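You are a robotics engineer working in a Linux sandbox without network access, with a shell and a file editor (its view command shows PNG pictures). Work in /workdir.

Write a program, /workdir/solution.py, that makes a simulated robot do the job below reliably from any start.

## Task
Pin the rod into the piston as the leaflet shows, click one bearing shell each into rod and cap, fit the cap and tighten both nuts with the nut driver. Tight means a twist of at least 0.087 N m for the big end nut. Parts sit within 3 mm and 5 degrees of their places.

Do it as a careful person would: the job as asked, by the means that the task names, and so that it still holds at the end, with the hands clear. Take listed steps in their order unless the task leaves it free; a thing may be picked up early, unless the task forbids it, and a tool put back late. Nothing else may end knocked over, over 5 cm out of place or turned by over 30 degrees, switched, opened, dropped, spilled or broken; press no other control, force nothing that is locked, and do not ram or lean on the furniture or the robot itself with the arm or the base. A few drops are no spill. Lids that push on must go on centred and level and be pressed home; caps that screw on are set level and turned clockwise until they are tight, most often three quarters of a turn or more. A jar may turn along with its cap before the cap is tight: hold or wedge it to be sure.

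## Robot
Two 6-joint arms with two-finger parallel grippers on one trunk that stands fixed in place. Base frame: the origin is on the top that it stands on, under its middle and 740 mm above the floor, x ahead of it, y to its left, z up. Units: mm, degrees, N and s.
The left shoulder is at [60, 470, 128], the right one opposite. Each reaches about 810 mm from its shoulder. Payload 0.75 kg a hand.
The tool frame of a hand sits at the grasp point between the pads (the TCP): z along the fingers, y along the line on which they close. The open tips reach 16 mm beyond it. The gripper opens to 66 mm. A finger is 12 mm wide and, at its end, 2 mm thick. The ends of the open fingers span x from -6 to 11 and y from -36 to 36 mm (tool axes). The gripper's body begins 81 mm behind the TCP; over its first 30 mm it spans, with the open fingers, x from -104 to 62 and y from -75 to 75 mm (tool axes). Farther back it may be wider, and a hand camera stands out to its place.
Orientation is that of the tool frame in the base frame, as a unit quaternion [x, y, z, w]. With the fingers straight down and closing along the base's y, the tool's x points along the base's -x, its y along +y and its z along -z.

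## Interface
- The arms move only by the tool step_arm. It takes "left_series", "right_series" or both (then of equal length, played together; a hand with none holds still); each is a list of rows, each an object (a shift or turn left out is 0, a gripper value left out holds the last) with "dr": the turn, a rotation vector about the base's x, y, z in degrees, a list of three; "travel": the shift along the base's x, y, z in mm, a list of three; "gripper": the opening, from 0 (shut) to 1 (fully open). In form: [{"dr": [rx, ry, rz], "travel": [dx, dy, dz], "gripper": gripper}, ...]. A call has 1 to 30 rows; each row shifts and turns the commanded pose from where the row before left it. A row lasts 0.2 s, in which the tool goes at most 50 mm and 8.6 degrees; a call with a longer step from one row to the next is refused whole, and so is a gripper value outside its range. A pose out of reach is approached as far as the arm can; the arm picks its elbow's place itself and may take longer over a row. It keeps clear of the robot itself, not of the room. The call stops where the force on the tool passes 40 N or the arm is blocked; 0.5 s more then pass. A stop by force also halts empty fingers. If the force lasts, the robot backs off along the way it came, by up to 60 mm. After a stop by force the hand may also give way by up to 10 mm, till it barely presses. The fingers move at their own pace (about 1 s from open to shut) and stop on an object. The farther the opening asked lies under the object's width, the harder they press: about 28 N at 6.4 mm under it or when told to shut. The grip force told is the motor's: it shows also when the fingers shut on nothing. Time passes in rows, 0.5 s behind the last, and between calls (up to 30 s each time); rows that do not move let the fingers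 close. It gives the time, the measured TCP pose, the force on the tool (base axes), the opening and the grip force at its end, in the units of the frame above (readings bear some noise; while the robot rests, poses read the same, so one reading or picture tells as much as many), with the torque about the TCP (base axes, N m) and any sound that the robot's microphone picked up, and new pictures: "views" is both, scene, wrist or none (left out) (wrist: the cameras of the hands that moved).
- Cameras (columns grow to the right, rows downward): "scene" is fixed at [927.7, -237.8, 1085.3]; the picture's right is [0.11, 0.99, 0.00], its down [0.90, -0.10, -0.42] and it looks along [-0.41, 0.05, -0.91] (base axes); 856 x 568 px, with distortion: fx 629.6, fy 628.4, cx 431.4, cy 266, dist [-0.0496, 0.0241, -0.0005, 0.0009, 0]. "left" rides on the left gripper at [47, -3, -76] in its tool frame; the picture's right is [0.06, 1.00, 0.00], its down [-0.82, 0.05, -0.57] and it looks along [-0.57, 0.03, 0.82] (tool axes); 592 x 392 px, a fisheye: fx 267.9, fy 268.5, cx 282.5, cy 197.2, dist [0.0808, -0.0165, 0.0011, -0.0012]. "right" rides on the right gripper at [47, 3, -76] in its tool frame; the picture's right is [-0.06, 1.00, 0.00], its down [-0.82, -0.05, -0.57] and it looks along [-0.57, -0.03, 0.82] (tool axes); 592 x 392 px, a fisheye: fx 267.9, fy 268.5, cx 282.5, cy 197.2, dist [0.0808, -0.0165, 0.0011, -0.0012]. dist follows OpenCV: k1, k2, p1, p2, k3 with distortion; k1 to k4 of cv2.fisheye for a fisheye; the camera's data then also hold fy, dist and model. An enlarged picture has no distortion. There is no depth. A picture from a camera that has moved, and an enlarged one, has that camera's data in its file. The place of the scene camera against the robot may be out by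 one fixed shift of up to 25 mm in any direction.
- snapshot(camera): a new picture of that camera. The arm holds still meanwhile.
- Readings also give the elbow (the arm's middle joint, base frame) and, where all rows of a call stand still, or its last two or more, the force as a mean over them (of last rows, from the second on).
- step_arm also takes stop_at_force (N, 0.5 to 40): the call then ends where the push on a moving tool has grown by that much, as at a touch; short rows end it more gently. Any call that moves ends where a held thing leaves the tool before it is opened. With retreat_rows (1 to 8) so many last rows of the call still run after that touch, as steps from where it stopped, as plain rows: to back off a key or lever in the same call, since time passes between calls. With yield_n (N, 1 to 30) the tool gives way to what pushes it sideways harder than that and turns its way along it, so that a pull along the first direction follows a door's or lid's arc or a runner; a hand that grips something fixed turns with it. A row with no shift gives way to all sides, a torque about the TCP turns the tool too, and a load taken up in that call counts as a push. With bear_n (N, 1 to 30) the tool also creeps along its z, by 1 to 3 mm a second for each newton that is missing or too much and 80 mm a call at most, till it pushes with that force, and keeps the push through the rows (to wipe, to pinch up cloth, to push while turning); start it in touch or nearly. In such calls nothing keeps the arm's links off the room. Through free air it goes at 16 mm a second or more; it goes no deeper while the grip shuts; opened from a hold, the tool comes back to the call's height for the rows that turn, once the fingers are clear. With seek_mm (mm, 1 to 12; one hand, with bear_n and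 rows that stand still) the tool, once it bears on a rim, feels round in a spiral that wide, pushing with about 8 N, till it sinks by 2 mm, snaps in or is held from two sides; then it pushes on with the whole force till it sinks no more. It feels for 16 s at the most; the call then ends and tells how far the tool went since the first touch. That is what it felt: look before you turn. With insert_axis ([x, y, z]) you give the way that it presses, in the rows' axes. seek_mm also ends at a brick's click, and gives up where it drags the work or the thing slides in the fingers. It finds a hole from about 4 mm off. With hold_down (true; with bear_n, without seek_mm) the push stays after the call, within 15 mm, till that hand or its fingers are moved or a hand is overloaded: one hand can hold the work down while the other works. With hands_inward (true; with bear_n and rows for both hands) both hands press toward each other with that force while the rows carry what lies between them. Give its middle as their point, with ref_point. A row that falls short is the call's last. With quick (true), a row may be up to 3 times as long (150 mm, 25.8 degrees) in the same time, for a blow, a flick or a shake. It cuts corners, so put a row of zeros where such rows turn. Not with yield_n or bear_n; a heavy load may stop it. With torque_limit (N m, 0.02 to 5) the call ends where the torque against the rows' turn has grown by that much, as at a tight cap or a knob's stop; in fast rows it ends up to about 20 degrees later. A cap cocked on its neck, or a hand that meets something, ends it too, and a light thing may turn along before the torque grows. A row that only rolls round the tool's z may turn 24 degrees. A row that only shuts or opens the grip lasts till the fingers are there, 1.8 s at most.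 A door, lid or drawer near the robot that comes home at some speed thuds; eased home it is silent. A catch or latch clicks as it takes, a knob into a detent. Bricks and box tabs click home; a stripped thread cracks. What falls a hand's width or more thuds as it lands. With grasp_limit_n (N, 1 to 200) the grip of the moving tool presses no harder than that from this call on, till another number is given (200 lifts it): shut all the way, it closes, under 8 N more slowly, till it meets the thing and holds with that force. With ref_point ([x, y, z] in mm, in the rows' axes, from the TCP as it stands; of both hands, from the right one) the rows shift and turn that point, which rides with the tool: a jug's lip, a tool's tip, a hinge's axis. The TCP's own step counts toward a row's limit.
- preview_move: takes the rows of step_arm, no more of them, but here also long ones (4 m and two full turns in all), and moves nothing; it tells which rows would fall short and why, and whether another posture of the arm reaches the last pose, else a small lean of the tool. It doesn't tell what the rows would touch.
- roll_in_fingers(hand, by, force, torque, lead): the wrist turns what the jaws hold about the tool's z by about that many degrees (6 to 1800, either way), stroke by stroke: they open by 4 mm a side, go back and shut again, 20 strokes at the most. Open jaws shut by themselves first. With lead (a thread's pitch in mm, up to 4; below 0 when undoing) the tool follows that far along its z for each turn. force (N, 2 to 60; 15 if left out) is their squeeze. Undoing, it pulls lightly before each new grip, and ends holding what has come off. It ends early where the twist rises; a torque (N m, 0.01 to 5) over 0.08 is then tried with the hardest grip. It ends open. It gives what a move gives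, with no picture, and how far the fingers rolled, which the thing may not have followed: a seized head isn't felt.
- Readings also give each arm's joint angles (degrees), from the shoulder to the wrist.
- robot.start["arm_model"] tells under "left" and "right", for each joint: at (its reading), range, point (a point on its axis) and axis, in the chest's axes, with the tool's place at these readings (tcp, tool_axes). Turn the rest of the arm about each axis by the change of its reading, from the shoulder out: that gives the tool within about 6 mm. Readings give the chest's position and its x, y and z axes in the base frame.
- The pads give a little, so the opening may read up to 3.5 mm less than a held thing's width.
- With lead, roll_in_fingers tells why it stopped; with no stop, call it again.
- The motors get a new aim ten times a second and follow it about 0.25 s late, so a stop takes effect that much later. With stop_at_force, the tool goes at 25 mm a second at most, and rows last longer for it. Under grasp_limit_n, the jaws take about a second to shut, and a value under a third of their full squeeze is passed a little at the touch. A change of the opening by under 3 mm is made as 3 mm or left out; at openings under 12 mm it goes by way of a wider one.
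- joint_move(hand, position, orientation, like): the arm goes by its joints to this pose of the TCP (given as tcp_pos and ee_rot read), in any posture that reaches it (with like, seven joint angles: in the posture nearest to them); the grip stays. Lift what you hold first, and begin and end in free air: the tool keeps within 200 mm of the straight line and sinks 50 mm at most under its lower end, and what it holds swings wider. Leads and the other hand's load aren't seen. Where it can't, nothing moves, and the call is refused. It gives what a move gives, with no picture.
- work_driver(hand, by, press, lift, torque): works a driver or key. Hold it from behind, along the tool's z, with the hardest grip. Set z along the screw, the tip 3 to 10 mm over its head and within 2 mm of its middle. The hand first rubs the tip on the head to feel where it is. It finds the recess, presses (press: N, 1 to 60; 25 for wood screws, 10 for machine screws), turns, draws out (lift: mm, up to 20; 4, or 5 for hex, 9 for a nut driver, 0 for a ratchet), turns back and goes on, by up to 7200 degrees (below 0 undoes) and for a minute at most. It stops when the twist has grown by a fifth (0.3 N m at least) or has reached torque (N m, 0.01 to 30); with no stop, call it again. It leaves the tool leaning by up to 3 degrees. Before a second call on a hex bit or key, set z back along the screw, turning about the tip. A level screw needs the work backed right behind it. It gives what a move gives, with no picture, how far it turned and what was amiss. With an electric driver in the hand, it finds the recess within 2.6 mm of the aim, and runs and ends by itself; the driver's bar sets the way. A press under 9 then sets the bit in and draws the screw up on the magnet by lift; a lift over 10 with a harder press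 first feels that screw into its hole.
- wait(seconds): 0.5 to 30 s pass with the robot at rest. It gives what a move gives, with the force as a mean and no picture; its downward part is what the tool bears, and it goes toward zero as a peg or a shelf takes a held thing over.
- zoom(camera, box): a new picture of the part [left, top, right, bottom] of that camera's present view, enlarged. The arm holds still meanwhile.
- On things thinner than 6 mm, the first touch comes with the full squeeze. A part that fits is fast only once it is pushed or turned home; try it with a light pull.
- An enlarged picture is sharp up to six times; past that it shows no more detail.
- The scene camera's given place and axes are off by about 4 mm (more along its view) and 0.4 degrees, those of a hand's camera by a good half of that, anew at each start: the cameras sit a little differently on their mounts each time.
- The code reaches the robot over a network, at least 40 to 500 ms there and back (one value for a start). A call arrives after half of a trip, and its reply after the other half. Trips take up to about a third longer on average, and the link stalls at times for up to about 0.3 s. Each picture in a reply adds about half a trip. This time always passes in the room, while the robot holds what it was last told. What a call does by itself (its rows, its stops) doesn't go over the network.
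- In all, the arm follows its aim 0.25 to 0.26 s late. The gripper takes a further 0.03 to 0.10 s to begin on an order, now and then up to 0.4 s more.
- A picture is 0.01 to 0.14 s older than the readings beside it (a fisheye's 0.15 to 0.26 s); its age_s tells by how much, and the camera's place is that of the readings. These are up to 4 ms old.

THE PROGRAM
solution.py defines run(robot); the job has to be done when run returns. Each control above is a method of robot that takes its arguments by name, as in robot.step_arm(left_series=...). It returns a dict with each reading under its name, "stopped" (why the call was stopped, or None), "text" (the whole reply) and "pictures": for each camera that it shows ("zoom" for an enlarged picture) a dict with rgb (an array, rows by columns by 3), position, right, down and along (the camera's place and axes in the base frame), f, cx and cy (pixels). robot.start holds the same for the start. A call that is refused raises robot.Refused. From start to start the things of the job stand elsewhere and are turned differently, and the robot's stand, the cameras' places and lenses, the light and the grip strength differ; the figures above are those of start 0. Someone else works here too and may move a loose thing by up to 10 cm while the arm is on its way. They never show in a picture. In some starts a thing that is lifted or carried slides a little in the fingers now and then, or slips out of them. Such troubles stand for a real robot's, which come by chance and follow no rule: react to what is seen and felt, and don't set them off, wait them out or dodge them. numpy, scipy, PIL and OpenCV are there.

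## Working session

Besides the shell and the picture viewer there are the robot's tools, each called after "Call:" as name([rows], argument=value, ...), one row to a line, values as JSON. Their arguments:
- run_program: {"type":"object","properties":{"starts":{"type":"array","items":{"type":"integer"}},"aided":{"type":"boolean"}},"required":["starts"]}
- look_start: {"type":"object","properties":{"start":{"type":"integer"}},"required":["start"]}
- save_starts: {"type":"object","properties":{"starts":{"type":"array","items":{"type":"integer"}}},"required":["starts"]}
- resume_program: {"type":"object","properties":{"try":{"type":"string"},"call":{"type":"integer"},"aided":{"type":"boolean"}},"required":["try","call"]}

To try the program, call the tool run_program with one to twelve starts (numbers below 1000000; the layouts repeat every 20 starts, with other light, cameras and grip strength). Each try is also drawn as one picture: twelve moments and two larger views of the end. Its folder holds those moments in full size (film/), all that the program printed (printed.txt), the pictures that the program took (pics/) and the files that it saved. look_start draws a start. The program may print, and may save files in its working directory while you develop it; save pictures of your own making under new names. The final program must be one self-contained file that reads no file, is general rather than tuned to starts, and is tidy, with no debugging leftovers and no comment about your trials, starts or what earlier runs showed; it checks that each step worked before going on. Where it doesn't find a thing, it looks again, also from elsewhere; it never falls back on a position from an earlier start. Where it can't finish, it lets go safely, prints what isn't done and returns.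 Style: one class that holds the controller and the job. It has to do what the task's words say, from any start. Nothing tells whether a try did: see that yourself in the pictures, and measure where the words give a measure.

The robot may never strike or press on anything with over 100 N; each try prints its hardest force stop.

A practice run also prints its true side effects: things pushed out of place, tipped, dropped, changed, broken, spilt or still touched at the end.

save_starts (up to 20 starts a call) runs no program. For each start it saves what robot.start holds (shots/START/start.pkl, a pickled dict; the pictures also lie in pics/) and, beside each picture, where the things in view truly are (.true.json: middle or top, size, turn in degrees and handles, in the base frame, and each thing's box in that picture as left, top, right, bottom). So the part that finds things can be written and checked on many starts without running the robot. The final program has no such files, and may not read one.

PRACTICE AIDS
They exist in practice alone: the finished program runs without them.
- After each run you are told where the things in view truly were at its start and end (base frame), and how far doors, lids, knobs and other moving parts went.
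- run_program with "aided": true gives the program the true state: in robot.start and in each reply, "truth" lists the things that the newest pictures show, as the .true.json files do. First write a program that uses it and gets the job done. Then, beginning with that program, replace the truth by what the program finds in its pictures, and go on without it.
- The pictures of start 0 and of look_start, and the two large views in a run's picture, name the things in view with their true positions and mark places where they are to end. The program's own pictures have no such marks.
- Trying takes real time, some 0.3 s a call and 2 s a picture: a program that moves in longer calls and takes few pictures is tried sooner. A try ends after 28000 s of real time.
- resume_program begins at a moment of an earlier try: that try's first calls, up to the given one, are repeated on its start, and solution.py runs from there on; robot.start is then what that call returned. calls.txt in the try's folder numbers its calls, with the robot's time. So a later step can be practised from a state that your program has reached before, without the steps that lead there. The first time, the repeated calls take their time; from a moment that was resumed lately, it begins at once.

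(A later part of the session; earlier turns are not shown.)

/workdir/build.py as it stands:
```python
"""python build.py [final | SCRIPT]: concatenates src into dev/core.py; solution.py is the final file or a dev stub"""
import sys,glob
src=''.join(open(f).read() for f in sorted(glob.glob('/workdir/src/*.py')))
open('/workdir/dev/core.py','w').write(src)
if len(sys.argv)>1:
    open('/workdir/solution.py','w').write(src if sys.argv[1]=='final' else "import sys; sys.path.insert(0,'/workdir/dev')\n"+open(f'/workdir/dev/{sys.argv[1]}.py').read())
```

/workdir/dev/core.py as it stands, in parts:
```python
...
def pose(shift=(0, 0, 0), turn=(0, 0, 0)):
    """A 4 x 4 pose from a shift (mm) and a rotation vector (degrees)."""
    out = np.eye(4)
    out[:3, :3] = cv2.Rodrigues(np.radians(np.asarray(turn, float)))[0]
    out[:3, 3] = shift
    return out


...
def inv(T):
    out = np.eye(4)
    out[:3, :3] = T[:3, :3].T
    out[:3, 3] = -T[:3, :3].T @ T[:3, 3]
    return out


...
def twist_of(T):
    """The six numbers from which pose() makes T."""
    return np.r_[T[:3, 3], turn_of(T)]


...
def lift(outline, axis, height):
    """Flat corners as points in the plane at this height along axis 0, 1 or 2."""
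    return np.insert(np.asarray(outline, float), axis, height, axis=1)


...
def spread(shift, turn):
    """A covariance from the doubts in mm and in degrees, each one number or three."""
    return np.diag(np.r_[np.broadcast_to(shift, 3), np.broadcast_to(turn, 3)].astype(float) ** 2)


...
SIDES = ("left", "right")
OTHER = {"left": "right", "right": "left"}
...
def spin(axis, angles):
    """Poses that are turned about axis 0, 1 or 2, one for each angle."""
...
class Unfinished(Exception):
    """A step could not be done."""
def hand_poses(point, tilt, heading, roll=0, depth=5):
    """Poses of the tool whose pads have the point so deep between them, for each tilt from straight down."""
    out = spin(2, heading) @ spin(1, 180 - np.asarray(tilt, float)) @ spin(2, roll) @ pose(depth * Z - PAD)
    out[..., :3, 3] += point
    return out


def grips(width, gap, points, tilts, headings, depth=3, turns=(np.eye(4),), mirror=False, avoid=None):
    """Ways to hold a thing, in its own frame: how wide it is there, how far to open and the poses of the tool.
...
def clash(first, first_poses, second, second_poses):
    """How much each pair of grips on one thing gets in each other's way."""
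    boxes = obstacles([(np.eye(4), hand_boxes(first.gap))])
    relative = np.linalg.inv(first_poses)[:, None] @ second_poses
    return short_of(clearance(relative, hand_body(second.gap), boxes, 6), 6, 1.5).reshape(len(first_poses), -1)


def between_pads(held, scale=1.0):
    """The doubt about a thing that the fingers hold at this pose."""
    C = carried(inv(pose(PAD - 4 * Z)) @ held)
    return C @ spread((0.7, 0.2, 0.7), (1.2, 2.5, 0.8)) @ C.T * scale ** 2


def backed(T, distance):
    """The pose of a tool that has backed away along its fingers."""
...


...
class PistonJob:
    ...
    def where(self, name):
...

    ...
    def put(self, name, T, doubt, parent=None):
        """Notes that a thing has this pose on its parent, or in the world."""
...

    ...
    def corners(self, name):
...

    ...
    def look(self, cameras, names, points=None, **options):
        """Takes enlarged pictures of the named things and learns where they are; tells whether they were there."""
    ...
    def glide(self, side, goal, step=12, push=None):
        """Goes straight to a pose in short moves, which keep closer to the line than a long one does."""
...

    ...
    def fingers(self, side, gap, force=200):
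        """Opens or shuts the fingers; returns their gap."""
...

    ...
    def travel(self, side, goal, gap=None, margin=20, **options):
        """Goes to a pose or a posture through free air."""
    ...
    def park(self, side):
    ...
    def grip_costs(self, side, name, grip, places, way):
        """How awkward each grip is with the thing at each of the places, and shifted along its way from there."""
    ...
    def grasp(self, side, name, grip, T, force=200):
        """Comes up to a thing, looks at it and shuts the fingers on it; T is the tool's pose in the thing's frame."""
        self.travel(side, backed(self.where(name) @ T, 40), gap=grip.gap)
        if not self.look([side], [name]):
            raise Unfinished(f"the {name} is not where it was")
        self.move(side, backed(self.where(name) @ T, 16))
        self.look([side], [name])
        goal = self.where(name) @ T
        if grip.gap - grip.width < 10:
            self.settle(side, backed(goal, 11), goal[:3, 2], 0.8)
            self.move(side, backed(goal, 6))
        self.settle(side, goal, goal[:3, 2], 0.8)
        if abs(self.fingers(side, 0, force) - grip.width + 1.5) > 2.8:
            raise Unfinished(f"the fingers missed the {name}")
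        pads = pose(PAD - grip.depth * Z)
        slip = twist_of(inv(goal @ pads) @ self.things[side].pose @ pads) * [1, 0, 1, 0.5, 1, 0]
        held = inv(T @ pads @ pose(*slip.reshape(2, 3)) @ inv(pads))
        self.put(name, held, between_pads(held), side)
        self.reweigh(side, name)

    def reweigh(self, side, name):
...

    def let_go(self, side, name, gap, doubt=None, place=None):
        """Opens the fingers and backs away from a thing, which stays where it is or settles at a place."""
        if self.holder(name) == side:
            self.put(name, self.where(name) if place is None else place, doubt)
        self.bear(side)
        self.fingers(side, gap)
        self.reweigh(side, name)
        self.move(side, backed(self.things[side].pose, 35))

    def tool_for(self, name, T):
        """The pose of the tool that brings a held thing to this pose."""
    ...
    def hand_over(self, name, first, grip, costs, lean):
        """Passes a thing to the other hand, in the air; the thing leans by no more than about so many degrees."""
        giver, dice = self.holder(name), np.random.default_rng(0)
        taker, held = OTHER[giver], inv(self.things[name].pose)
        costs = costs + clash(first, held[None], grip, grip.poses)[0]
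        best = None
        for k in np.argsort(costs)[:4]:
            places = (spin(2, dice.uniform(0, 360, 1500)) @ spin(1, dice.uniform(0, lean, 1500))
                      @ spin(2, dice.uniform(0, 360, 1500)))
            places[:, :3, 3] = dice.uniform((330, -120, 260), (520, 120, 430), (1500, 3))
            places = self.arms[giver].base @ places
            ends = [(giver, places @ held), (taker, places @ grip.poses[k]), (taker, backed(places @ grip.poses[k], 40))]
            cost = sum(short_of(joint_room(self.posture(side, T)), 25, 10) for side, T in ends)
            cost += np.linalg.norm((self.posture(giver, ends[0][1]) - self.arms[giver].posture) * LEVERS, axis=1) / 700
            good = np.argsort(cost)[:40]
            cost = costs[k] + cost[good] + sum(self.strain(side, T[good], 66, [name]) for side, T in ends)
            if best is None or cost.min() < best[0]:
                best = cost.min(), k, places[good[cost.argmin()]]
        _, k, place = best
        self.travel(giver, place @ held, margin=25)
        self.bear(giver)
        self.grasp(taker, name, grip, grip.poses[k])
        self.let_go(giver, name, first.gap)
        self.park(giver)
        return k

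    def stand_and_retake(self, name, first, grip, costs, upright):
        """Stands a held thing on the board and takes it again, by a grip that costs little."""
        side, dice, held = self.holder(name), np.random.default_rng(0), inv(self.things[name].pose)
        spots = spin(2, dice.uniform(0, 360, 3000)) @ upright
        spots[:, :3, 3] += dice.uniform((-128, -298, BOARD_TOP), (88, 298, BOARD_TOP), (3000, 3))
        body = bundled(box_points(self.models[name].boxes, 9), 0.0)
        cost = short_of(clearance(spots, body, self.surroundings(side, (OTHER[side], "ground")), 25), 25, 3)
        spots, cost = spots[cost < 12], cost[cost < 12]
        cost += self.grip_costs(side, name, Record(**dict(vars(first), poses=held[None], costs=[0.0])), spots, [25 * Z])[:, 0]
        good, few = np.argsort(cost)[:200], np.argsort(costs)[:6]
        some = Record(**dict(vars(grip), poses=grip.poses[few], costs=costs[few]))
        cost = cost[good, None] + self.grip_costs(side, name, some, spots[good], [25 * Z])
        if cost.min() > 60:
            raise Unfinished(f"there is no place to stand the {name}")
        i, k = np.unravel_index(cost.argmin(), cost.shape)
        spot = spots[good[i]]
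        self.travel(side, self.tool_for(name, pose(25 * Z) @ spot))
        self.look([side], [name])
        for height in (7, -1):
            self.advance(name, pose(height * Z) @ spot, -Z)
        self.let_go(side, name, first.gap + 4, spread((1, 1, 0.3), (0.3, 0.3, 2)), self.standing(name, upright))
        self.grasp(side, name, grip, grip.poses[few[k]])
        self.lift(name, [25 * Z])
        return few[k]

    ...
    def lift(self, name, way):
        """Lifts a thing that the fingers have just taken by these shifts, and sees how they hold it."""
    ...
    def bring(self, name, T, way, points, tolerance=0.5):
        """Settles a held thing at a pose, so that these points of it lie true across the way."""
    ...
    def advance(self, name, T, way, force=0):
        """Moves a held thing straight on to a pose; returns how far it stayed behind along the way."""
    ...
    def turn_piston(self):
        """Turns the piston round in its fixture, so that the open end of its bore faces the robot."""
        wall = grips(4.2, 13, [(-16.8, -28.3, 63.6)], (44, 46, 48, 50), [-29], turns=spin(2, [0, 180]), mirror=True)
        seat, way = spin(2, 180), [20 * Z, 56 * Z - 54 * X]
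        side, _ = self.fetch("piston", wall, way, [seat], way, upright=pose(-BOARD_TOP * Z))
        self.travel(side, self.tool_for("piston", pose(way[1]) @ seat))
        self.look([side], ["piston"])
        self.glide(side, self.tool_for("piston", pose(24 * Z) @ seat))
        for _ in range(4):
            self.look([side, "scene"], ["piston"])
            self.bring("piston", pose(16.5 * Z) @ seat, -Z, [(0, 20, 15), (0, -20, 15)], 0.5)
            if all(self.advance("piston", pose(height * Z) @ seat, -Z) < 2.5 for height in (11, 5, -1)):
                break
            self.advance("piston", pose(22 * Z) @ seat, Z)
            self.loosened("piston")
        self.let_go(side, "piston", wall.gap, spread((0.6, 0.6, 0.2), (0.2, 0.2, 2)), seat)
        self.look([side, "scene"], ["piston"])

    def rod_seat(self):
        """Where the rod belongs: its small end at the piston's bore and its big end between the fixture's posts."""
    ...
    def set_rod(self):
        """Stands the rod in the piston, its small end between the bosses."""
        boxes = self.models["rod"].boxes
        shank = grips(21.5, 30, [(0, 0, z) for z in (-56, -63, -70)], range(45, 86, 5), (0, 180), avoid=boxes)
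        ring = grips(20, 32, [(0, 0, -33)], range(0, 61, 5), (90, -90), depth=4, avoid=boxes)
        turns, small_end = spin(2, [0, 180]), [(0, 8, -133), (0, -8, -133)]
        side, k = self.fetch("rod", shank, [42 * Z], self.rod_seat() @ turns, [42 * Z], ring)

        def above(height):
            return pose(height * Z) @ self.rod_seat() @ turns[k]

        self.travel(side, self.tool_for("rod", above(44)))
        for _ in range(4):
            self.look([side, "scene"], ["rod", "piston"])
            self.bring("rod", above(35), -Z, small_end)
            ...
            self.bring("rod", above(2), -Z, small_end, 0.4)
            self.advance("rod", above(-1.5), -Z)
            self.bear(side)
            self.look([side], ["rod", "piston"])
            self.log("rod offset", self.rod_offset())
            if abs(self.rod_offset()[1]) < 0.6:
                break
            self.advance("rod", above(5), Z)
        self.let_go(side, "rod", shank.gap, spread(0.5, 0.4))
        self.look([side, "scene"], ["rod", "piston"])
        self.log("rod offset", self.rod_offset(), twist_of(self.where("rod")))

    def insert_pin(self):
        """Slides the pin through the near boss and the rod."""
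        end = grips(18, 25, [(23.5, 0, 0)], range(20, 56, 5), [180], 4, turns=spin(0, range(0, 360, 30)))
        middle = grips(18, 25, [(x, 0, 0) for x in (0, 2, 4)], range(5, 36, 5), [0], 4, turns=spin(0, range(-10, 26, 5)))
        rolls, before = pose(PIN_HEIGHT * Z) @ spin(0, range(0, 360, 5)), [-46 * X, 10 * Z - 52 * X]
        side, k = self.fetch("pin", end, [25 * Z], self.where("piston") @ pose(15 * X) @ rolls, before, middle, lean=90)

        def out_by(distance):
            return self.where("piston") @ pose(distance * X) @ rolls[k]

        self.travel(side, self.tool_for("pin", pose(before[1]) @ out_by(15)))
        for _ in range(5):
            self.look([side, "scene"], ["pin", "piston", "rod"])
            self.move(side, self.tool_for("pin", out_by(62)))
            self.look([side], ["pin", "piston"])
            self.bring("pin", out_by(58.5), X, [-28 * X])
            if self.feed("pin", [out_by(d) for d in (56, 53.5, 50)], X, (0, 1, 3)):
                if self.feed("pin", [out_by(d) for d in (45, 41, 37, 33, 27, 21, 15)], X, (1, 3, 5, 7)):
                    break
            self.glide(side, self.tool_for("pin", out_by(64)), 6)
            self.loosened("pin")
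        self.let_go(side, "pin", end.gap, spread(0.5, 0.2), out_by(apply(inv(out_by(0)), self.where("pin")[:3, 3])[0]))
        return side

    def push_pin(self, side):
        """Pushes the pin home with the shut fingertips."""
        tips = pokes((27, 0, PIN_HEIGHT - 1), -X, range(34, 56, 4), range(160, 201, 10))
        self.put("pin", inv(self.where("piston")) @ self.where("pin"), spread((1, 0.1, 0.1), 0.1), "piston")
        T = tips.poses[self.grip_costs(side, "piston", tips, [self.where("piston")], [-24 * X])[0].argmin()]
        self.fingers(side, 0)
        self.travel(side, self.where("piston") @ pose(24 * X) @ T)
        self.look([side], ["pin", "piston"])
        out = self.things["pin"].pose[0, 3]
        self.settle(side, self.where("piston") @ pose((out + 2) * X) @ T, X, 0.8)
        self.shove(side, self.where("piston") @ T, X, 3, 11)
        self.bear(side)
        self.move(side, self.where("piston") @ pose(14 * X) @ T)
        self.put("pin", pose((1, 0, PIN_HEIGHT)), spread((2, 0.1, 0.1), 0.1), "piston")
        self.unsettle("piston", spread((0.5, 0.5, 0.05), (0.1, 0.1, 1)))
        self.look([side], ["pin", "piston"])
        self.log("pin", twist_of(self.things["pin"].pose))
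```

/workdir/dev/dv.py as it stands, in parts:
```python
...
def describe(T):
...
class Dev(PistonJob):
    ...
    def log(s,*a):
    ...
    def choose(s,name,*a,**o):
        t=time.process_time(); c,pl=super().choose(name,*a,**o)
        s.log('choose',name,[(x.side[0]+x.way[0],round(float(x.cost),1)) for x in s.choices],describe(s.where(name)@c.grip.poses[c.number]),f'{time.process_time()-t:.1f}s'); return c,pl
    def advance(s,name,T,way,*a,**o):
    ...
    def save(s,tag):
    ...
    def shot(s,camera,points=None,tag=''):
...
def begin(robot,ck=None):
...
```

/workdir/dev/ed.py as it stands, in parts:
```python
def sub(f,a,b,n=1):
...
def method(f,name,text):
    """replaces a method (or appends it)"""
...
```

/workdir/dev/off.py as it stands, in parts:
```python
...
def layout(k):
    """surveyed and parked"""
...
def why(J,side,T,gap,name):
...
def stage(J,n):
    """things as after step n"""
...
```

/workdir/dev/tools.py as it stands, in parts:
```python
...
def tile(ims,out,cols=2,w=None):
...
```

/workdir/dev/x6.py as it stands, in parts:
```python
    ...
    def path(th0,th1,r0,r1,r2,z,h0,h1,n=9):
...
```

```bash
cd /workdir/dev; python - <<'E'
from ed import *
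method('f','choose','''
    def choose(self, name, kinds, lift, places, before, relays, upright):
        """The easiest way to get a thing to one of the places: which hand takes it how, and what placing it costs.

        The shifts of lift lead it off its place, those of before off the new one. With a relay grip it can be passed
        to the other hand; if it can stand upright, the same hand can take it anew.
        """
        choices = []

        @functools.cache
        def taking(side, k):
            return self.grip_costs(side, name, (*kinds, *relays)[k], [self.where(name)], lift)[0]

        for (k, grip), side in itertools.product(enumerate(kinds), SIDES):
            placing = self.grip_costs(side, name, grip, places, before)
            options = [("direct", side, grip, taking(side, k) + placing.min(0))]
            if upright is not None:
                options.append(("stand", side, grip, taking(side, k) + placing.min() + 8))
            for n, relay in enumerate(relays, len(kinds)):
                cost = taking(OTHER[side], n)
                i, j = np.argsort(cost)[:24], np.argsort(placing.min(0))[:24]
                passing = np.full(len(cost), np.inf)
                passing[i] = (placing.min(0)[j] + clash(relay, relay.poses[i], grip, grip.poses[j])).min(1)
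                options.append(("pass", OTHER[side], relay, cost + passing + 5))
            choices += [Record(way=way, side=taker, first=first, number=cost.argmin(), cost=cost.min(), last=grip,
                               placing=placing) for way, taker, first, cost in options]
        self.choices = choices
        return min(choices, key=lambda choice: choice.cost)
''')
method('f','fetch','''
    def fetch(self, name, kinds, lift, places, before, relays=(), lean=10, upright=None):
        """Gets a thing into a hand that can bring it to one of the places; returns the hand and the place's number."""
        plan = self.choose(name, kinds, lift, places, before, relays, upright)
        if plan.cost > 60:
            raise Unfinished(f"no hand can bring the {name} to its place")
        side, k = plan.side, plan.number
        self.park(OTHER[side])
        self.grasp(side, name, plan.first, plan.first.poses[k])
        self.lift(name, lift)
        if plan.way == "stand":
            k = self.stand_and_retake(name, plan.first, plan.last, plan.placing.min(0), upright)
        elif plan.way == "pass":
            side = OTHER[side]
            k = self.hand_over(name, plan.first, plan.last, plan.placing.min(0), lean)
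            self.look([side], [name])
        return side, plan.placing[:, k].argmin()
''')
sub('f','''        self.put(name, held, between_pads(held), side)
''','''        self.put(name, held, between_pads(held), side)
        self.arms[side].grip = grip
''')
sub('f','def let_go(self, side, name, gap, doubt=None, place=None):','def let_go(self, side, name, doubt=None, place=None):')
sub('f','''        self.fingers(side, gap)
        self.reweigh''','''        self.fingers(side, self.arms[side].grip.gap)
        self.reweigh''')
sub('f','self.let_go(giver, name, first.gap)','self.let_go(giver, name)')
sub('f','self.let_go(side, name, first.gap + 4, spread','self.let_go(side, name, spread')
sub('g','self.fetch("piston", wall,','self.fetch("piston", [wall],')
sub('g','"piston", wall.gap, spread','"piston", spread')
sub('g','self.fetch("rod", shank, [42 * Z], self.rod_seat() @ turns, [42 * Z], ring)','self.fetch("rod", [shank], [42 * Z], self.rod_seat() @ turns, [42 * Z], [ring])')
sub('g','"rod", shank.gap, spread','"rod", spread')
sub('g','self.fetch("pin", end, [25 * Z], self.where("piston") @ pose(15 * X) @ rolls, before, middle, lean=90)','self.fetch("pin", [end], [25 * Z], self.where("piston") @ pose(15 * X) @ rolls, before, [middle], 90)')
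sub('g','"pin", end.gap, spread','"pin", spread')
sub('dv','''c,pl=super().choose(name,*a,**o)''','''c=super().choose(name,*a,**o)''')
sub('dv','''describe(s.where(name)@c.grip.poses[c.number]),f'{time.process_time()-t:.1f}s'); return c,pl''','''c.first.width,c.last.width,describe(s.where(name)@c.first.poses[c.number]),f'{time.process_time()-t:.1f}s'); return c''')
sub('dv','''for x in s.choices]''','''for x in sorted(s.choices,key=lambda x:x.cost)[:3]]''')
method('g','lay_shell','''
    def lay_shell(self, name, host):
        """Lays a bearing shell into the bore of the rod or the cap."""
        turns = spin(2, [0, 180])
        kinds = [grips(20.8, 30, [(0, -21.1, 0.2)], range(20, 76, 5), [90], turns=turns),
                 grips(46.8, 53, [(x, 0, 0.5) for x in (-5, -7)], range(10, 61, 5), [0], turns=turns)]
        side, k = self.fetch(name, kinds, [25 * Z], self.where(host) @ pose(6 * Z) @ turns, [36 * Z], kinds[:1], 60)

        def above(height):
            return self.where(host) @ pose(height * Z) @ turns[k]

        self.travel(side, self.tool_for(name, above(42)))
        self.look([side, "scene"], [name, host])
        self.glide(side, self.tool_for(name, above(20)))
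        self.look([side], [name, host])
        self.bring(name, above(12), -Z, [(0, 20, -10), (0, -20, -10)])
        self.advance(name, above(6), -Z)
        self.log("shell before", twist_of(inv(above(0)) @ self.where(name)))
        self.let_go(side, name, spread(1, 1), above(0))
        self.put(name, turns[k], spread((1, 0.2, 0.5), (4, 1, 1)), host)
        self.look([side, "scene"], [name, host])
        self.log("shell after", twist_of(inv(turns[k]) @ self.things[name].pose))
        return side
''')
E
cd ..; python build.py; cat > /tmp/d8.py <<'E'
import sys; sys.path.insert(0,'/workdir/dev')
from off import *
turns = spin(2, [0, 180])
kinds = [grips(20.8, 30, [(0, -21.1, 0.2)], range(20, 76, 5), [90], turns=turns),
         grips(46.8, 53, [(x, 0, 0.5) for x in (-5, -7)], range(10, 61, 5), [0], turns=turns)]
for k in (0,3,5,9,10,11,16):
    J=stage(layout(k),3); J.log=lambda *a:print(k,*a)
    for name,host in (('shell 2','rod'),('shell 1','cap')):
        P=J.where(host)@pose(6*Z)@turns
        c=J.choose(name,kinds,[25*Z],P,[36*Z],kinds[:1],None)
        i,j=np.unravel_index(c.placing.argmin(),c.placing.shape); print('       ',host,describe(P[i]@c.last.poses[j]),round(c.placing.min(),1))
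E
python /tmp/d8.py
```

```text
0 choose shell 2 [('rd', 4.8), ('rp', 5.1), ('rp', 100.4)] 20.8 20.8 tilt 75 head 90 x [-0.   -0.26 -0.97] at [ -40. -303.   53.] 0.5s
        rod tilt 70 head 90 x [-0.    0.34  0.94] at [ -0. -35. 174.] 0.9
0 choose shell 1 [('rp', 5.5), ('rp', 47.8), ('ld', 22962.4)] 20.8 20.8 tilt 35 head 90 x [-0.    0.82  0.57] at [  60. -301.   56.] 0.4s
        cap tilt 20 head -90 x [-0.   -0.94  0.34] at [-70. 189.  65.] 0.0
3 choose shell 2 [('rd', 4.8), ('rp', 5.1), ('rp', 101.2)] 20.8 20.8 tilt 75 head 90 x [-0.   -0.26 -0.97] at [ -40. -303.   53.] 0.4s
        rod tilt 70 head 90 x [-0.    0.34  0.94] at [ -0. -35. 174.] 0.9
3 choose shell 1 [('rp', 5.5), ('rp', 47.8), ('ld', 22962.4)] 20.8 20.8 tilt 35 head 90 x [-0.    0.82  0.57] at [  60. -301.   56.] 0.4s
        cap tilt 20 head -90 x [-0.   -0.94  0.34] at [-70. 189.  65.] 0.0
5 choose shell 2 [('rd', 0.0), ('rp', 5.0), ('rd', 46.8)] 20.8 20.8 tilt 50 head 90 x [-0.    0.64  0.77] at [ -40. -303.   53.] 0.5s
        rod tilt 60 head 90 x [-0.    0.5   0.87] at [ -0. -34. 176.] 0.0
5 choose shell 1 [('rp', 5.0), ('rp', 46.6), ('rd', 282.6)] 20.8 20.8 tilt 25 head 90 x [-0.    0.91  0.42] at [  60. -300.   57.] 0.5s
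        cap tilt 20 head -90 x [-0.   -0.94  0.34] at [-70. 189.  65.] 0.0
9 choose shell 2 [('rd', 3.9), ('rp', 5.6), ('rd', 58.9)] 20.8 20.8 tilt 60 head 90 x [-0.   -0.5  -0.87] at [ -40. -301.   56.] 0.4s
        rod tilt 70 head 90 x [-0.    0.34  0.94] at [ -0. -35. 174.] 0.2
9 choose shell 1 [('rp', 5.4), ('rp', 48.1), ('rd', 390.0)] 20.8 20.8 tilt 35 head 90 x [-0.    0.82  0.57] at [  60. -301.   56.] 0.4s
        cap tilt 20 head -90 x [-0.   -0.94  0.34] at [-70. 189.  65.] 0.0
10 choose shell 2 [('rd', 0.4), ('rd', 47.5), ('rp', 1242.9)] 20.8 20.8 tilt 50 head 90 x [-0.    0.64  0.77] at [ -40. -303.   53.] 0.4s
        rod tilt 65 head 90 x [-0.    0.42  0.91] at [ -0. -34. 175.] 0.0
10 choose shell 1 [('rp', 5.4), ('rp', 49.7), ('rd', 311.4)] 20.8 20.8 tilt 30 head 90 x [-0.    0.87  0.5 ] at [  60. -301.   56.] 0.4s
        cap tilt 30 head -90 x [-0.   -0.87  0.5 ] at [-70. 191.  64.] 0.0
11 choose shell 2 [('rd', 0.0), ('rp', 5.2), ('rd', 24.9)] 20.8 20.8 tilt 50 head 90 x [-0.    0.64  0.77] at [ -40. -303.   53.] 0.4s
        rod tilt 50 head 90 x [-0.    0.64  0.77] at [ -0. -33. 178.] 0.0
11 choose shell 1 [('rp', 5.0), ('rd', 45.9), ('rp', 46.7)] 20.8 20.8 tilt 20 head 90 x [-0.    0.94  0.34] at [  60. -299.   58.] 0.4s
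        cap tilt 20 head -90 x [-0.   -0.94  0.34] at [-70. 189.  65.] 0.0
16 choose shell 2 [('rp', 43.3), ('rd', 77.7), ('rp', 150.7)] 20.8 20.8 tilt 20 head 90 x [-0.   -0.94 -0.34] at [ -40. -292.   60.] 0.4s
        rod tilt 20 head -90 x [ 0.    0.94 -0.34] at [  0.  22. 186.] 0.3
16 choose shell 1 [('rd', 4.2), ('ld', 22962.4), ('ld', 22962.4)] 46.8 46.8 tilt 25 head 0 x [-0.91  0.   -0.42] at [  50. -270.   60.] 0.5s
        cap tilt 10 head 0 x [-0.98  0.   -0.17] at [-76. 160.  68.] 0.1
```

```bash
cd /workdir/dev; cat > /tmp/d9.py <<'E'
import sys; sys.path.insert(0,'/workdir/dev')
from off import *
J=stage(layout(16),3)
for t in (0,10,20,30):
  for h in (90,-90):
    for roll in (0,180):
        T=hand_poses((0,-21.1*np.sign(h),0.2),t,h,roll,3); W=J.where('shell 2')@T
        print('a',t,h,roll,' | '.join(why(J,'right',P,30,'shell 2') for P in (W,backed(W,40),pose(25*Z)@W)))
for x in (-5,-7,-9):
  for t in (20,35,50,60):
    for roll in (180,):
        T=hand_poses((x,0,0.5),t,0,roll,3); W=J.where('rod')@pose(6*Z)@T
        print('b',x,t,roll,' | '.join(why(J,'right',P,g,'shell 2') for P,g in ((W,53),(W,50),(backed(W,40),53),(pose(36*Z)@W,47),(pose(16*Z)@W,47))))
E
python /tmp/d9.py
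```

```text
a 0 90 0 room 23(j1) hand 11.2 arm 17 | room 21(j2) hand 30.0 arm 20 | room 24(j2) hand 30.0 arm 19
a 0 90 180 room 22(j1) hand 11.2 arm 15 | room 20(j2) hand 30.0 arm 18 | room 22(j2) hand 30.0 arm 17
a 0 -90 0 room 26(j1) hand -5.9 arm 26 | room 27(j2) hand 30.0 arm 28 | room 27(j1) hand 17.1 arm 28
a 0 -90 180 room 26(j1) hand 11.2 arm 28 | room 27(j2) hand 23.3 arm 29 | room 27(j1) hand 18.5 arm 29
a 10 90 0 room 19(j1) hand 10.8 arm 8 | room 13(j2) hand 30.0 arm 6 | room 17(j2) hand 30.0 arm 8
a 10 90 180 room 19(j1) hand 10.8 arm 6 | room 11(j2) hand 30.0 arm 5 | room 16(j2) hand 30.0 arm 6
a 10 -90 0 room 28(j1) hand -7.3 arm 33 | room 30(j1) hand 14.0 arm 36 | room 29(j1) hand 8.1 arm 35
a 10 -90 180 room 28(j1) hand -6.2 arm 34 | room 30(j1) hand 6.5 arm 37 | room 29(j1) hand 6.1 arm 36
a 20 90 0 room 13(j2) hand 10.4 arm -4 | room 2(j2) hand 30.0 arm -11 | room 9(j2) hand 30.0 arm -4
a 20 90 180 room 11(j2) hand 10.4 arm -8 | room -1(j2) hand 30.0 arm -11 | room 7(j2) hand 30.0 arm -6
a 20 -90 0 room 28(j1) hand -9.7 arm 35 | room 31(j1) hand -2.5 arm 42 | room 30(j1) hand 1.8 arm 40
a 20 -90 180 room 28(j1) hand -11.0 arm 35 | room 31(j1) hand -6.2 arm 43 | room 30(j1) hand -4.4 arm 40
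a 30 90 0 room 3(j2) hand 10.1 arm -10 | room -22(j2) hand 30.0 arm -12 | room -1(j2) hand 30.0 arm -10
a 30 90 180 room 1(j2) hand 10.1 arm -10 | room -22(j2) hand 30.0 arm -11 | room -4(j2) hand 30.0 arm -10
a 30 -90 0 room 28(j1) hand -9.3 arm 34 | room 31(j1) hand -7.9 arm 43 | room 30(j1) hand -8.2 arm 40
a 30 -90 180 room 28(j1) hand -10.0 arm 34 | room 30(j1) hand -12.1 arm 42 | room 30(j1) hand -9.3 arm 39
b -5 20 180 room 2(j5) hand -2.6 arm 33 | room 2(j5) hand -2.2 arm 33 | room 2(j5) hand 15.6 arm 31 | room 1(j5) hand 9.3 arm 31 | room 1(j5) hand -0.3 arm 32
b -5 35 180 room 8(j5) hand -1.5 arm 53 | room 8(j5) hand -0.5 arm 53 | room 8(j5) hand 21.1 arm 48 | room 6(j5) hand 8.4 arm 46 | room 7(j5) hand -0.1 arm 50
b -5 50 180 room 11(j4) hand -0.7 arm 60 | room 11(j4) hand 0.2 arm 60 | room 14(j4) hand 27.4 arm 60 | room 17(j4) hand 7.5 arm 60 | room 14(j4) hand 1.1 arm 60
b -5 60 180 room 3(j4) hand -0.7 arm 55 | room 3(j4) hand 0.8 arm 55 | room 5(j4) hand 30.0 arm 49 | room 5(j4) hand 7.1 arm 60 | room 3(j4) hand 1.8 arm 60
b -7 20 180 room 2(j5) hand -0.9 arm 33 | room 2(j5) hand -0.6 arm 33 | room 2(j5) hand 17.0 arm 31 | room 1(j5) hand 10.0 arm 31 | room 1(j5) hand -0.3 arm 32
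b -7 35 180 room 8(j5) hand -0.6 arm 53 | room 8(j5) hand 0.5 arm 53 | room 8(j5) hand 22.9 arm 48 | room 6(j5) hand 9.6 arm 46 | room 7(j5) hand 1.3 arm 50
b -7 50 180 room 11(j4) hand 0.4 arm 60 | room 11(j4) hand 0.8 arm 60 | room 14(j4) hand 29.4 arm 60 | room 17(j4) hand 8.4 arm 60 | room 14(j4) hand 2.4 arm 60
b -7 60 180 room 3(j4) hand 0.7 arm 54 | room 3(j4) hand 0.8 arm 54 | room 5(j4) hand 30.0 arm 48 | room 5(j4) hand 7.9 arm 60 | room 3(j4) hand 2.7 arm 59
b -9 20 180 room 2(j5) hand 0.7 arm 33 | room 2(j5) hand 1.1 arm 33 | room 2(j5) hand 18.5 arm 31 | room 1(j5) hand 10.5 arm 31 | room 2(j5) hand 1.4 arm 32
b -9 35 180 room 8(j5) hand 0.7 arm 53 | room 8(j5) hand 1.7 arm 53 | room 8(j5) hand 24.8 arm 48 | room 6(j5) hand 10.5 arm 46 | room 7(j5) hand 2.8 arm 50
b -9 50 180 room 11(j4) hand 0.8 arm 60 | room 11(j4) hand 0.8 arm 60 | room 14(j4) hand 30.0 arm 60 | room 17(j4) hand 9.7 arm 60 | room 14(j4) hand 3.4 arm 60
b -9 60 180 room 3(j4) hand 0.8 arm 52 | room 3(j4) hand 0.8 arm 52 | room 5(j4) hand 30.0 arm 47 | room 5(j4) hand 9.0 arm 60 | room 4(j4) hand 3.8 arm 58
```

```bash
cd /workdir/dev; python - <<'E'
from ed import *
sub('g','range(20, 76, 5), [90]','range(0, 76, 5), [90]')
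sub('g','for x in (-5, -7)], range(10, 61, 5)','for x in (-4, -8)], range(10, 61, 5)')
E
sed -i 's/range(20, 76, 5)/range(0, 76, 5)/; s/for k in (0,3,5,9,10,11,16)/for k in (16,)/' /tmp/d8.py; cd ..; python build.py; python /tmp/d8.py; cat > dev/x3.py <<'E'
from dv import *
import traceback,re
def run(robot):
    J=begin(robot,f'/workdir/runs/044_start0/ck_pinned.pkl')
    try:
        J.side=J.lay_shell('shell 2','rod'); J.shot('scene',J.corners('shell 2')); J.save('laid')
    except Exception: J.log(traceback.format_exc()[-700:])
E
python build.py x3
```

```text
16 choose shell 2 [('rp', 5.6), ('rd', 77.7), ('rp', 122.1)] 20.8 20.8 tilt 5 head -90 x [-0.   -1.    0.09] at [ -40. -244.   59.] 0.5s
        rod tilt 20 head -90 x [ 0.    0.94 -0.34] at [  0.  22. 186.] 0.3
16 choose shell 1 [('rd', 4.2), ('ld', 22962.4), ('ld', 22962.4)] 46.8 46.8 tilt 25 head 0 x [-0.91  0.   -0.42] at [  50. -270.   60.] 0.4s
        cap tilt 10 head 0 x [-0.98  0.   -0.17] at [-76. 160.  68.] 0.1
```

Call:
resume_program(try="044_start0", call=233)

```text
start 0: the program ran to its end; ended at 412 s after 36 calls; force stops 0; side effects: none; picture: runs/045_start0/film.png
truly, at the start (base frame, mm): forged piston rod middle [485.0, -130.0, 100.0], turned 90.0 degrees; wrist pin middle [615.0, -120.0, 35.0], turned 90.0 degrees; big end cap middle [485.0, 190.0, 34.0], turned 90.0 degrees; bearing shell middle [615.0, -240.0, 35.0], turned 90.0 degrees; bearing shell middle [515.0, -240.0, 35.0], turned 90.0 degrees; big end nut middle [395.0, 108.0, 20.0], turned 117.0 degrees; big end nut middle [457.0, 264.0, 20.0], turned -54.0 degrees; mailer leaflet middle [233.0, -860.0, 173.0], turned 90.0 degrees; piston leaflet middle [243.0, -34.0, 133.0], turned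 90.0 degrees; stubby nut driver middle [575.0, 310.0, 64.0], turned 90.0 degrees; piston parts board middle [535.0, 30.0, 81.0], turned 90.0 degrees; slipper piston middle [555.0, 30.0, 41.0], turned 90.0 degrees; cylinder head leaflet middle [27.0, -860.0, 173.0], turned 90.0 degrees
truly, at the end (base frame, mm): forged piston rod middle [556.0, 29.0, 113.0], turned 90.0 degrees; wrist pin middle [556.0, 30.0, 46.0], turned 90.0 degrees; big end cap middle [485.0, 190.0, 34.0], turned 90.0 degrees; bearing shell middle [615.0, -241.0, 35.0], turned 90.0 degrees; bearing shell middle [556.0, 29.0, 155.0], turned 90.0 degrees; big end nut middle [395.0, 108.0, 20.0], turned 117.0 degrees; big end nut middle [457.0, 264.0, 20.0], turned -54.0 degrees; slipper piston middle [556.0, 30.0, 41.0], turned -90.0 degrees; piston parts board middle [535.0, 30.0, 81.0], turned 90.0 degrees; piston leaflet middle [243.0, -34.0, 133.0], turned 90.0 degrees; stubby nut driver middle [575.0, 310.0, 64.0], turned 90.0 degrees
checkpoint laid call 269 t 409
```

```bash
cd /workdir; cut -c1-200 runs/045_start0/log.txt; ls runs/045_start0/*.jpg; cd runs/045_start0; python ../../mont.py ../../pics/m.png 2 900 $(ls look_*right.jpg | tail -5) $(ls look_*scene.jpg | tail -1)
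```

```text
[233 t354] choose shell 2 [('rd', 4.4), ('rp', 5.1), ('rp', 108.7)] 20.8 20.8 tilt 70 head 90 x [-0.   -0.34 -0.94] at [ -40. -302.   54.] 0.4s
[234 t363] travel left tilt 10 head -41 x [-0.85  0.5  -0.17] at [-252.  324.  338.] 0.1s
[235 t369] travel right tilt 70 head 90 x [-0.   -0.34 -0.94] at [ -42. -340.   67.] 0.0s
[236 t369] look right ok board:0.80/257 shell 2:0.66/83 0.5s
[236 t369]       shell 2 [ 0.05  0.11  0.28  4.99 -0.07  0.11]
[238 t371] look right ok board:0.64/195 shell 2:0.74/59 0.3s
[240 t374] settle right 0.49 in 2
[242 t376] settle right 0.50 in 1
[243 t378] fingers right 0 -> 19.8 force 27.5
[247 t381] look right ok board:0.54/218 shell 2:0.73/73 0.5s
[247 t381]       shell 2 [ 0.19  0.38  0.1  -0.08 -0.51 -0.69]
[248 t387] travel right tilt 71 head 91 x [-0.01 -0.33 -0.94] at [  1. -34. 212.] 0.1s
[250 t387] look right scene FAIL rod:0.24/140 board:0.89/913 shell 2:0.72/205 1.2s
[250 t387]       right [ 0.36  0.02 -0.97  0.07  0.11  0.02]
[250 t387] look right scene ok rod:0.90/513 board:0.92/928 shell 2:0.64/187 1.2s
[250 t387]       rod [ 1.23  0.16  0.11 -0.29 -0.14 -0.08]
[253 t393] look right ok rod:0.85/129 board:0.92/180 shell 2:0.73/45 0.3s
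[262 t404] settle right 0.55 in 9
[263 t406] advance shell 2 to [  1.17  -1.22 171.33] short 0.1 off [-0.07  0.54  0.1  -0.08 -0.03  0.17]
[263 t406] shell before [-0.07  0.54  6.1  -0.08 -0.03  0.17]
[265 t408] fingers right 30 -> 29.8 force 0.0
[268 t409] look right scene ok rod:0.80/471 board:0.85/1033 shell 2:0.84/201 0.2s
[268 t409]       shell 2 [-0.61  0.02  0.01 -0.17  0.27  0.12]
[268 t409] shell after [-0.61  0.02  0.01 -0.17  0.27  0.12]
[269 t409] checkpoint laid
runs/045_start0/look_0236_right.jpg
runs/045_start0/look_0238_right.jpg
runs/045_start0/look_0247_right.jpg
runs/045_start0/look_0250_right.jpg
runs/045_start0/look_0250_scene.jpg
runs/045_start0/look_0253_right.jpg
runs/045_start0/look_0268_right.jpg
runs/045_start0/look_0268_scene.jpg
runs/045_start0/shot_0269_scene.jpg
```

View /workdir/pics/m.png

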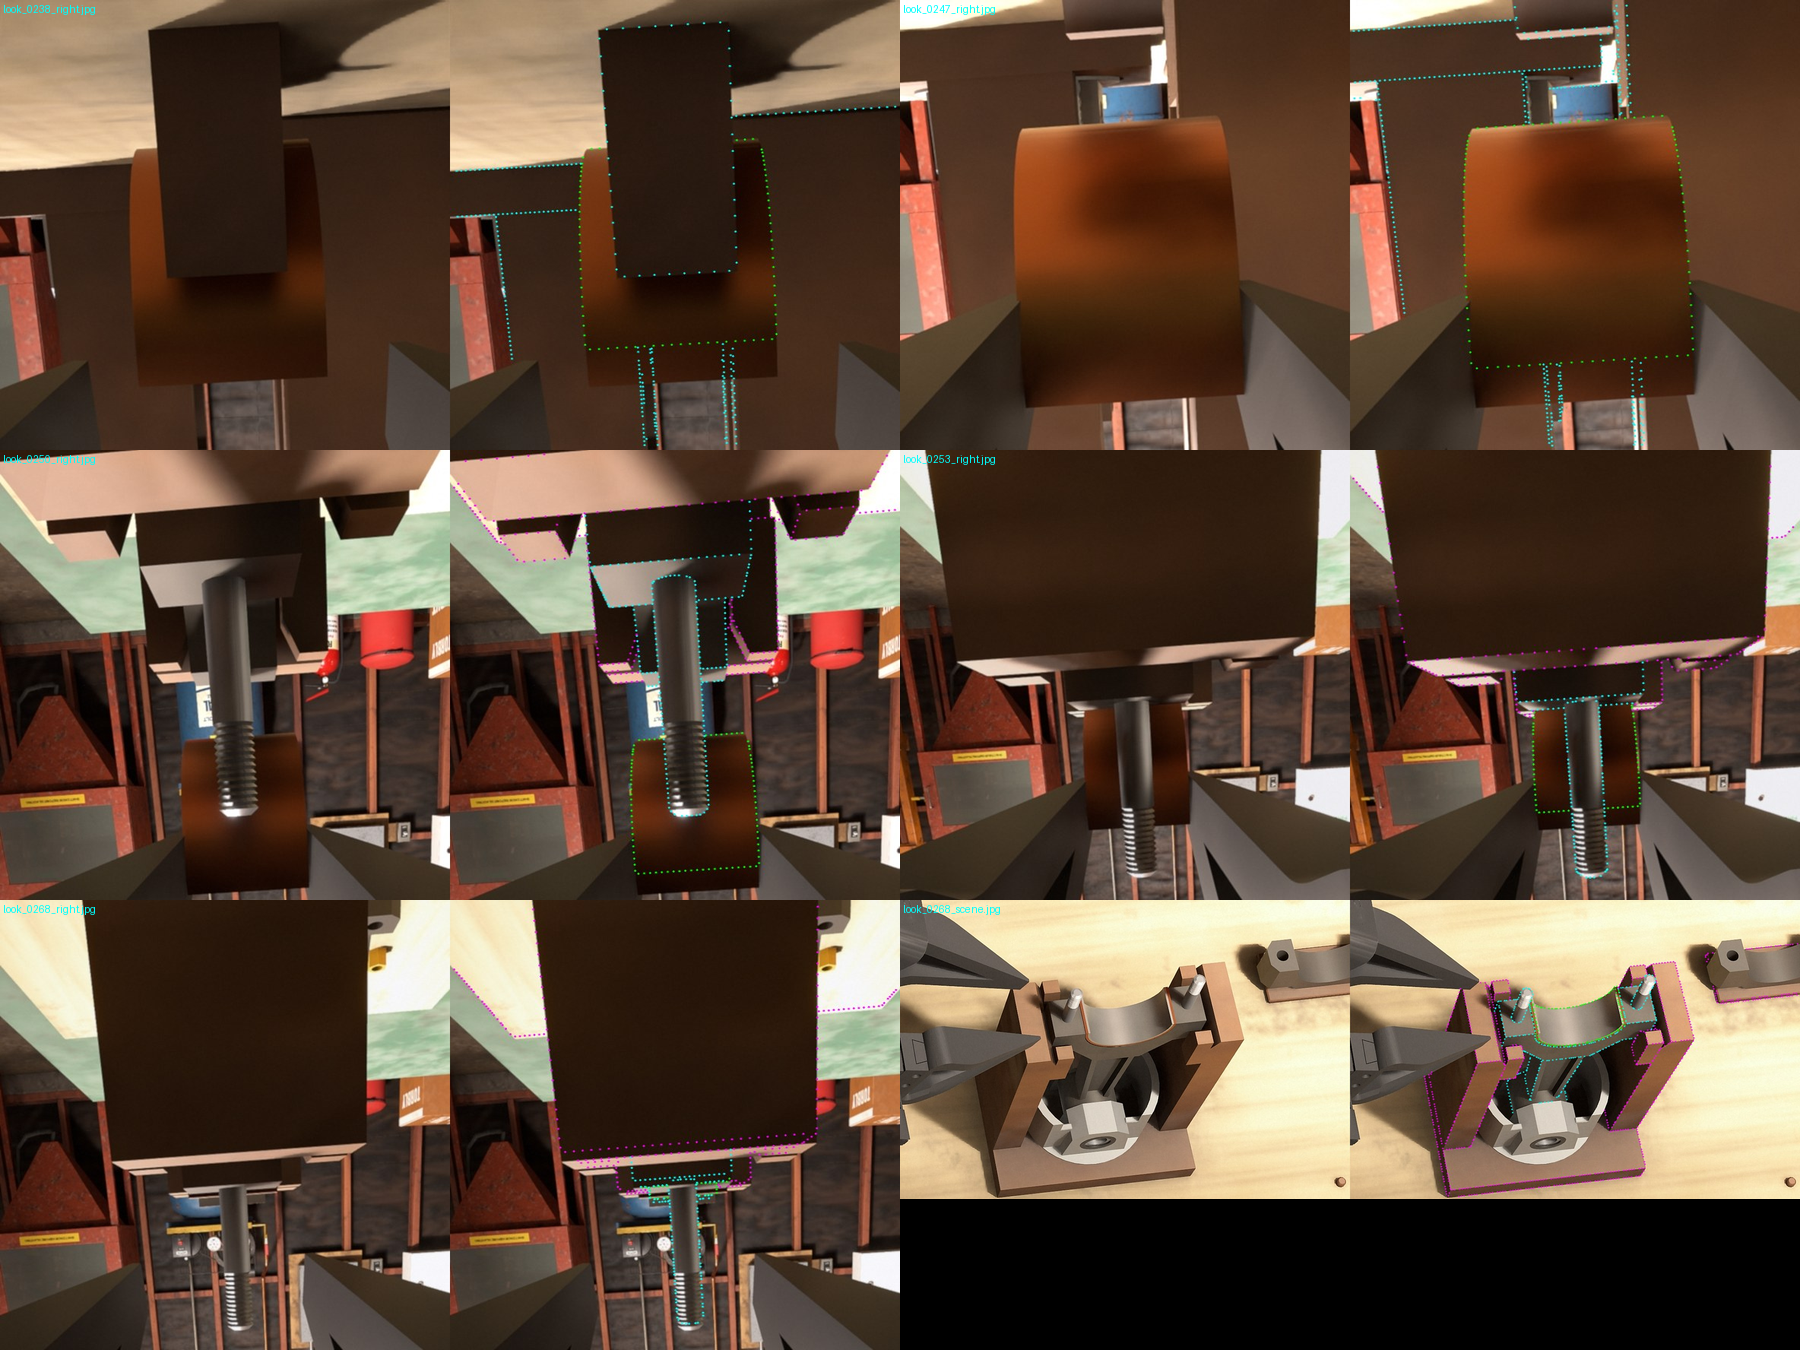

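```bash
cd /workdir; ls runs/045_start0/pics; python - <<'E'
import sys; sys.path.insert(0,'/workdir/dev')
from off import *
fs=sorted(glob.glob('/workdir/runs/045_start0/pics/*.png'))
a=np.array(Image.open(fs[-1]).convert('RGB')); print(a.shape)
b=np.array(Image.open(fs[0]).convert('RGB'))
a=cv2.resize(a[150:420,230:630],None,fx=3,fy=3,interpolation=cv2.INTER_CUBIC)
tile([a,(255*(cv2.resize(b,(810,810))/255.)**0.6).astype(np.uint8)],'/workdir/pics/m.png',2)
E
```

```text
276_zoom.json
276_zoom.png
280_zoom.json
280_zoom.png
282_zoom.json
282_zoom.png
291_zoom.json
291_zoom.png
293_zoom.json
293_zoom.png
294_zoom.json
294_zoom.png
298_zoom.json
298_zoom.png
312_zoom.json
312_zoom.png
313_zoom.json
313_zoom.png
314_zoom.json
314_zoom.png
(569, 856, 3)
```

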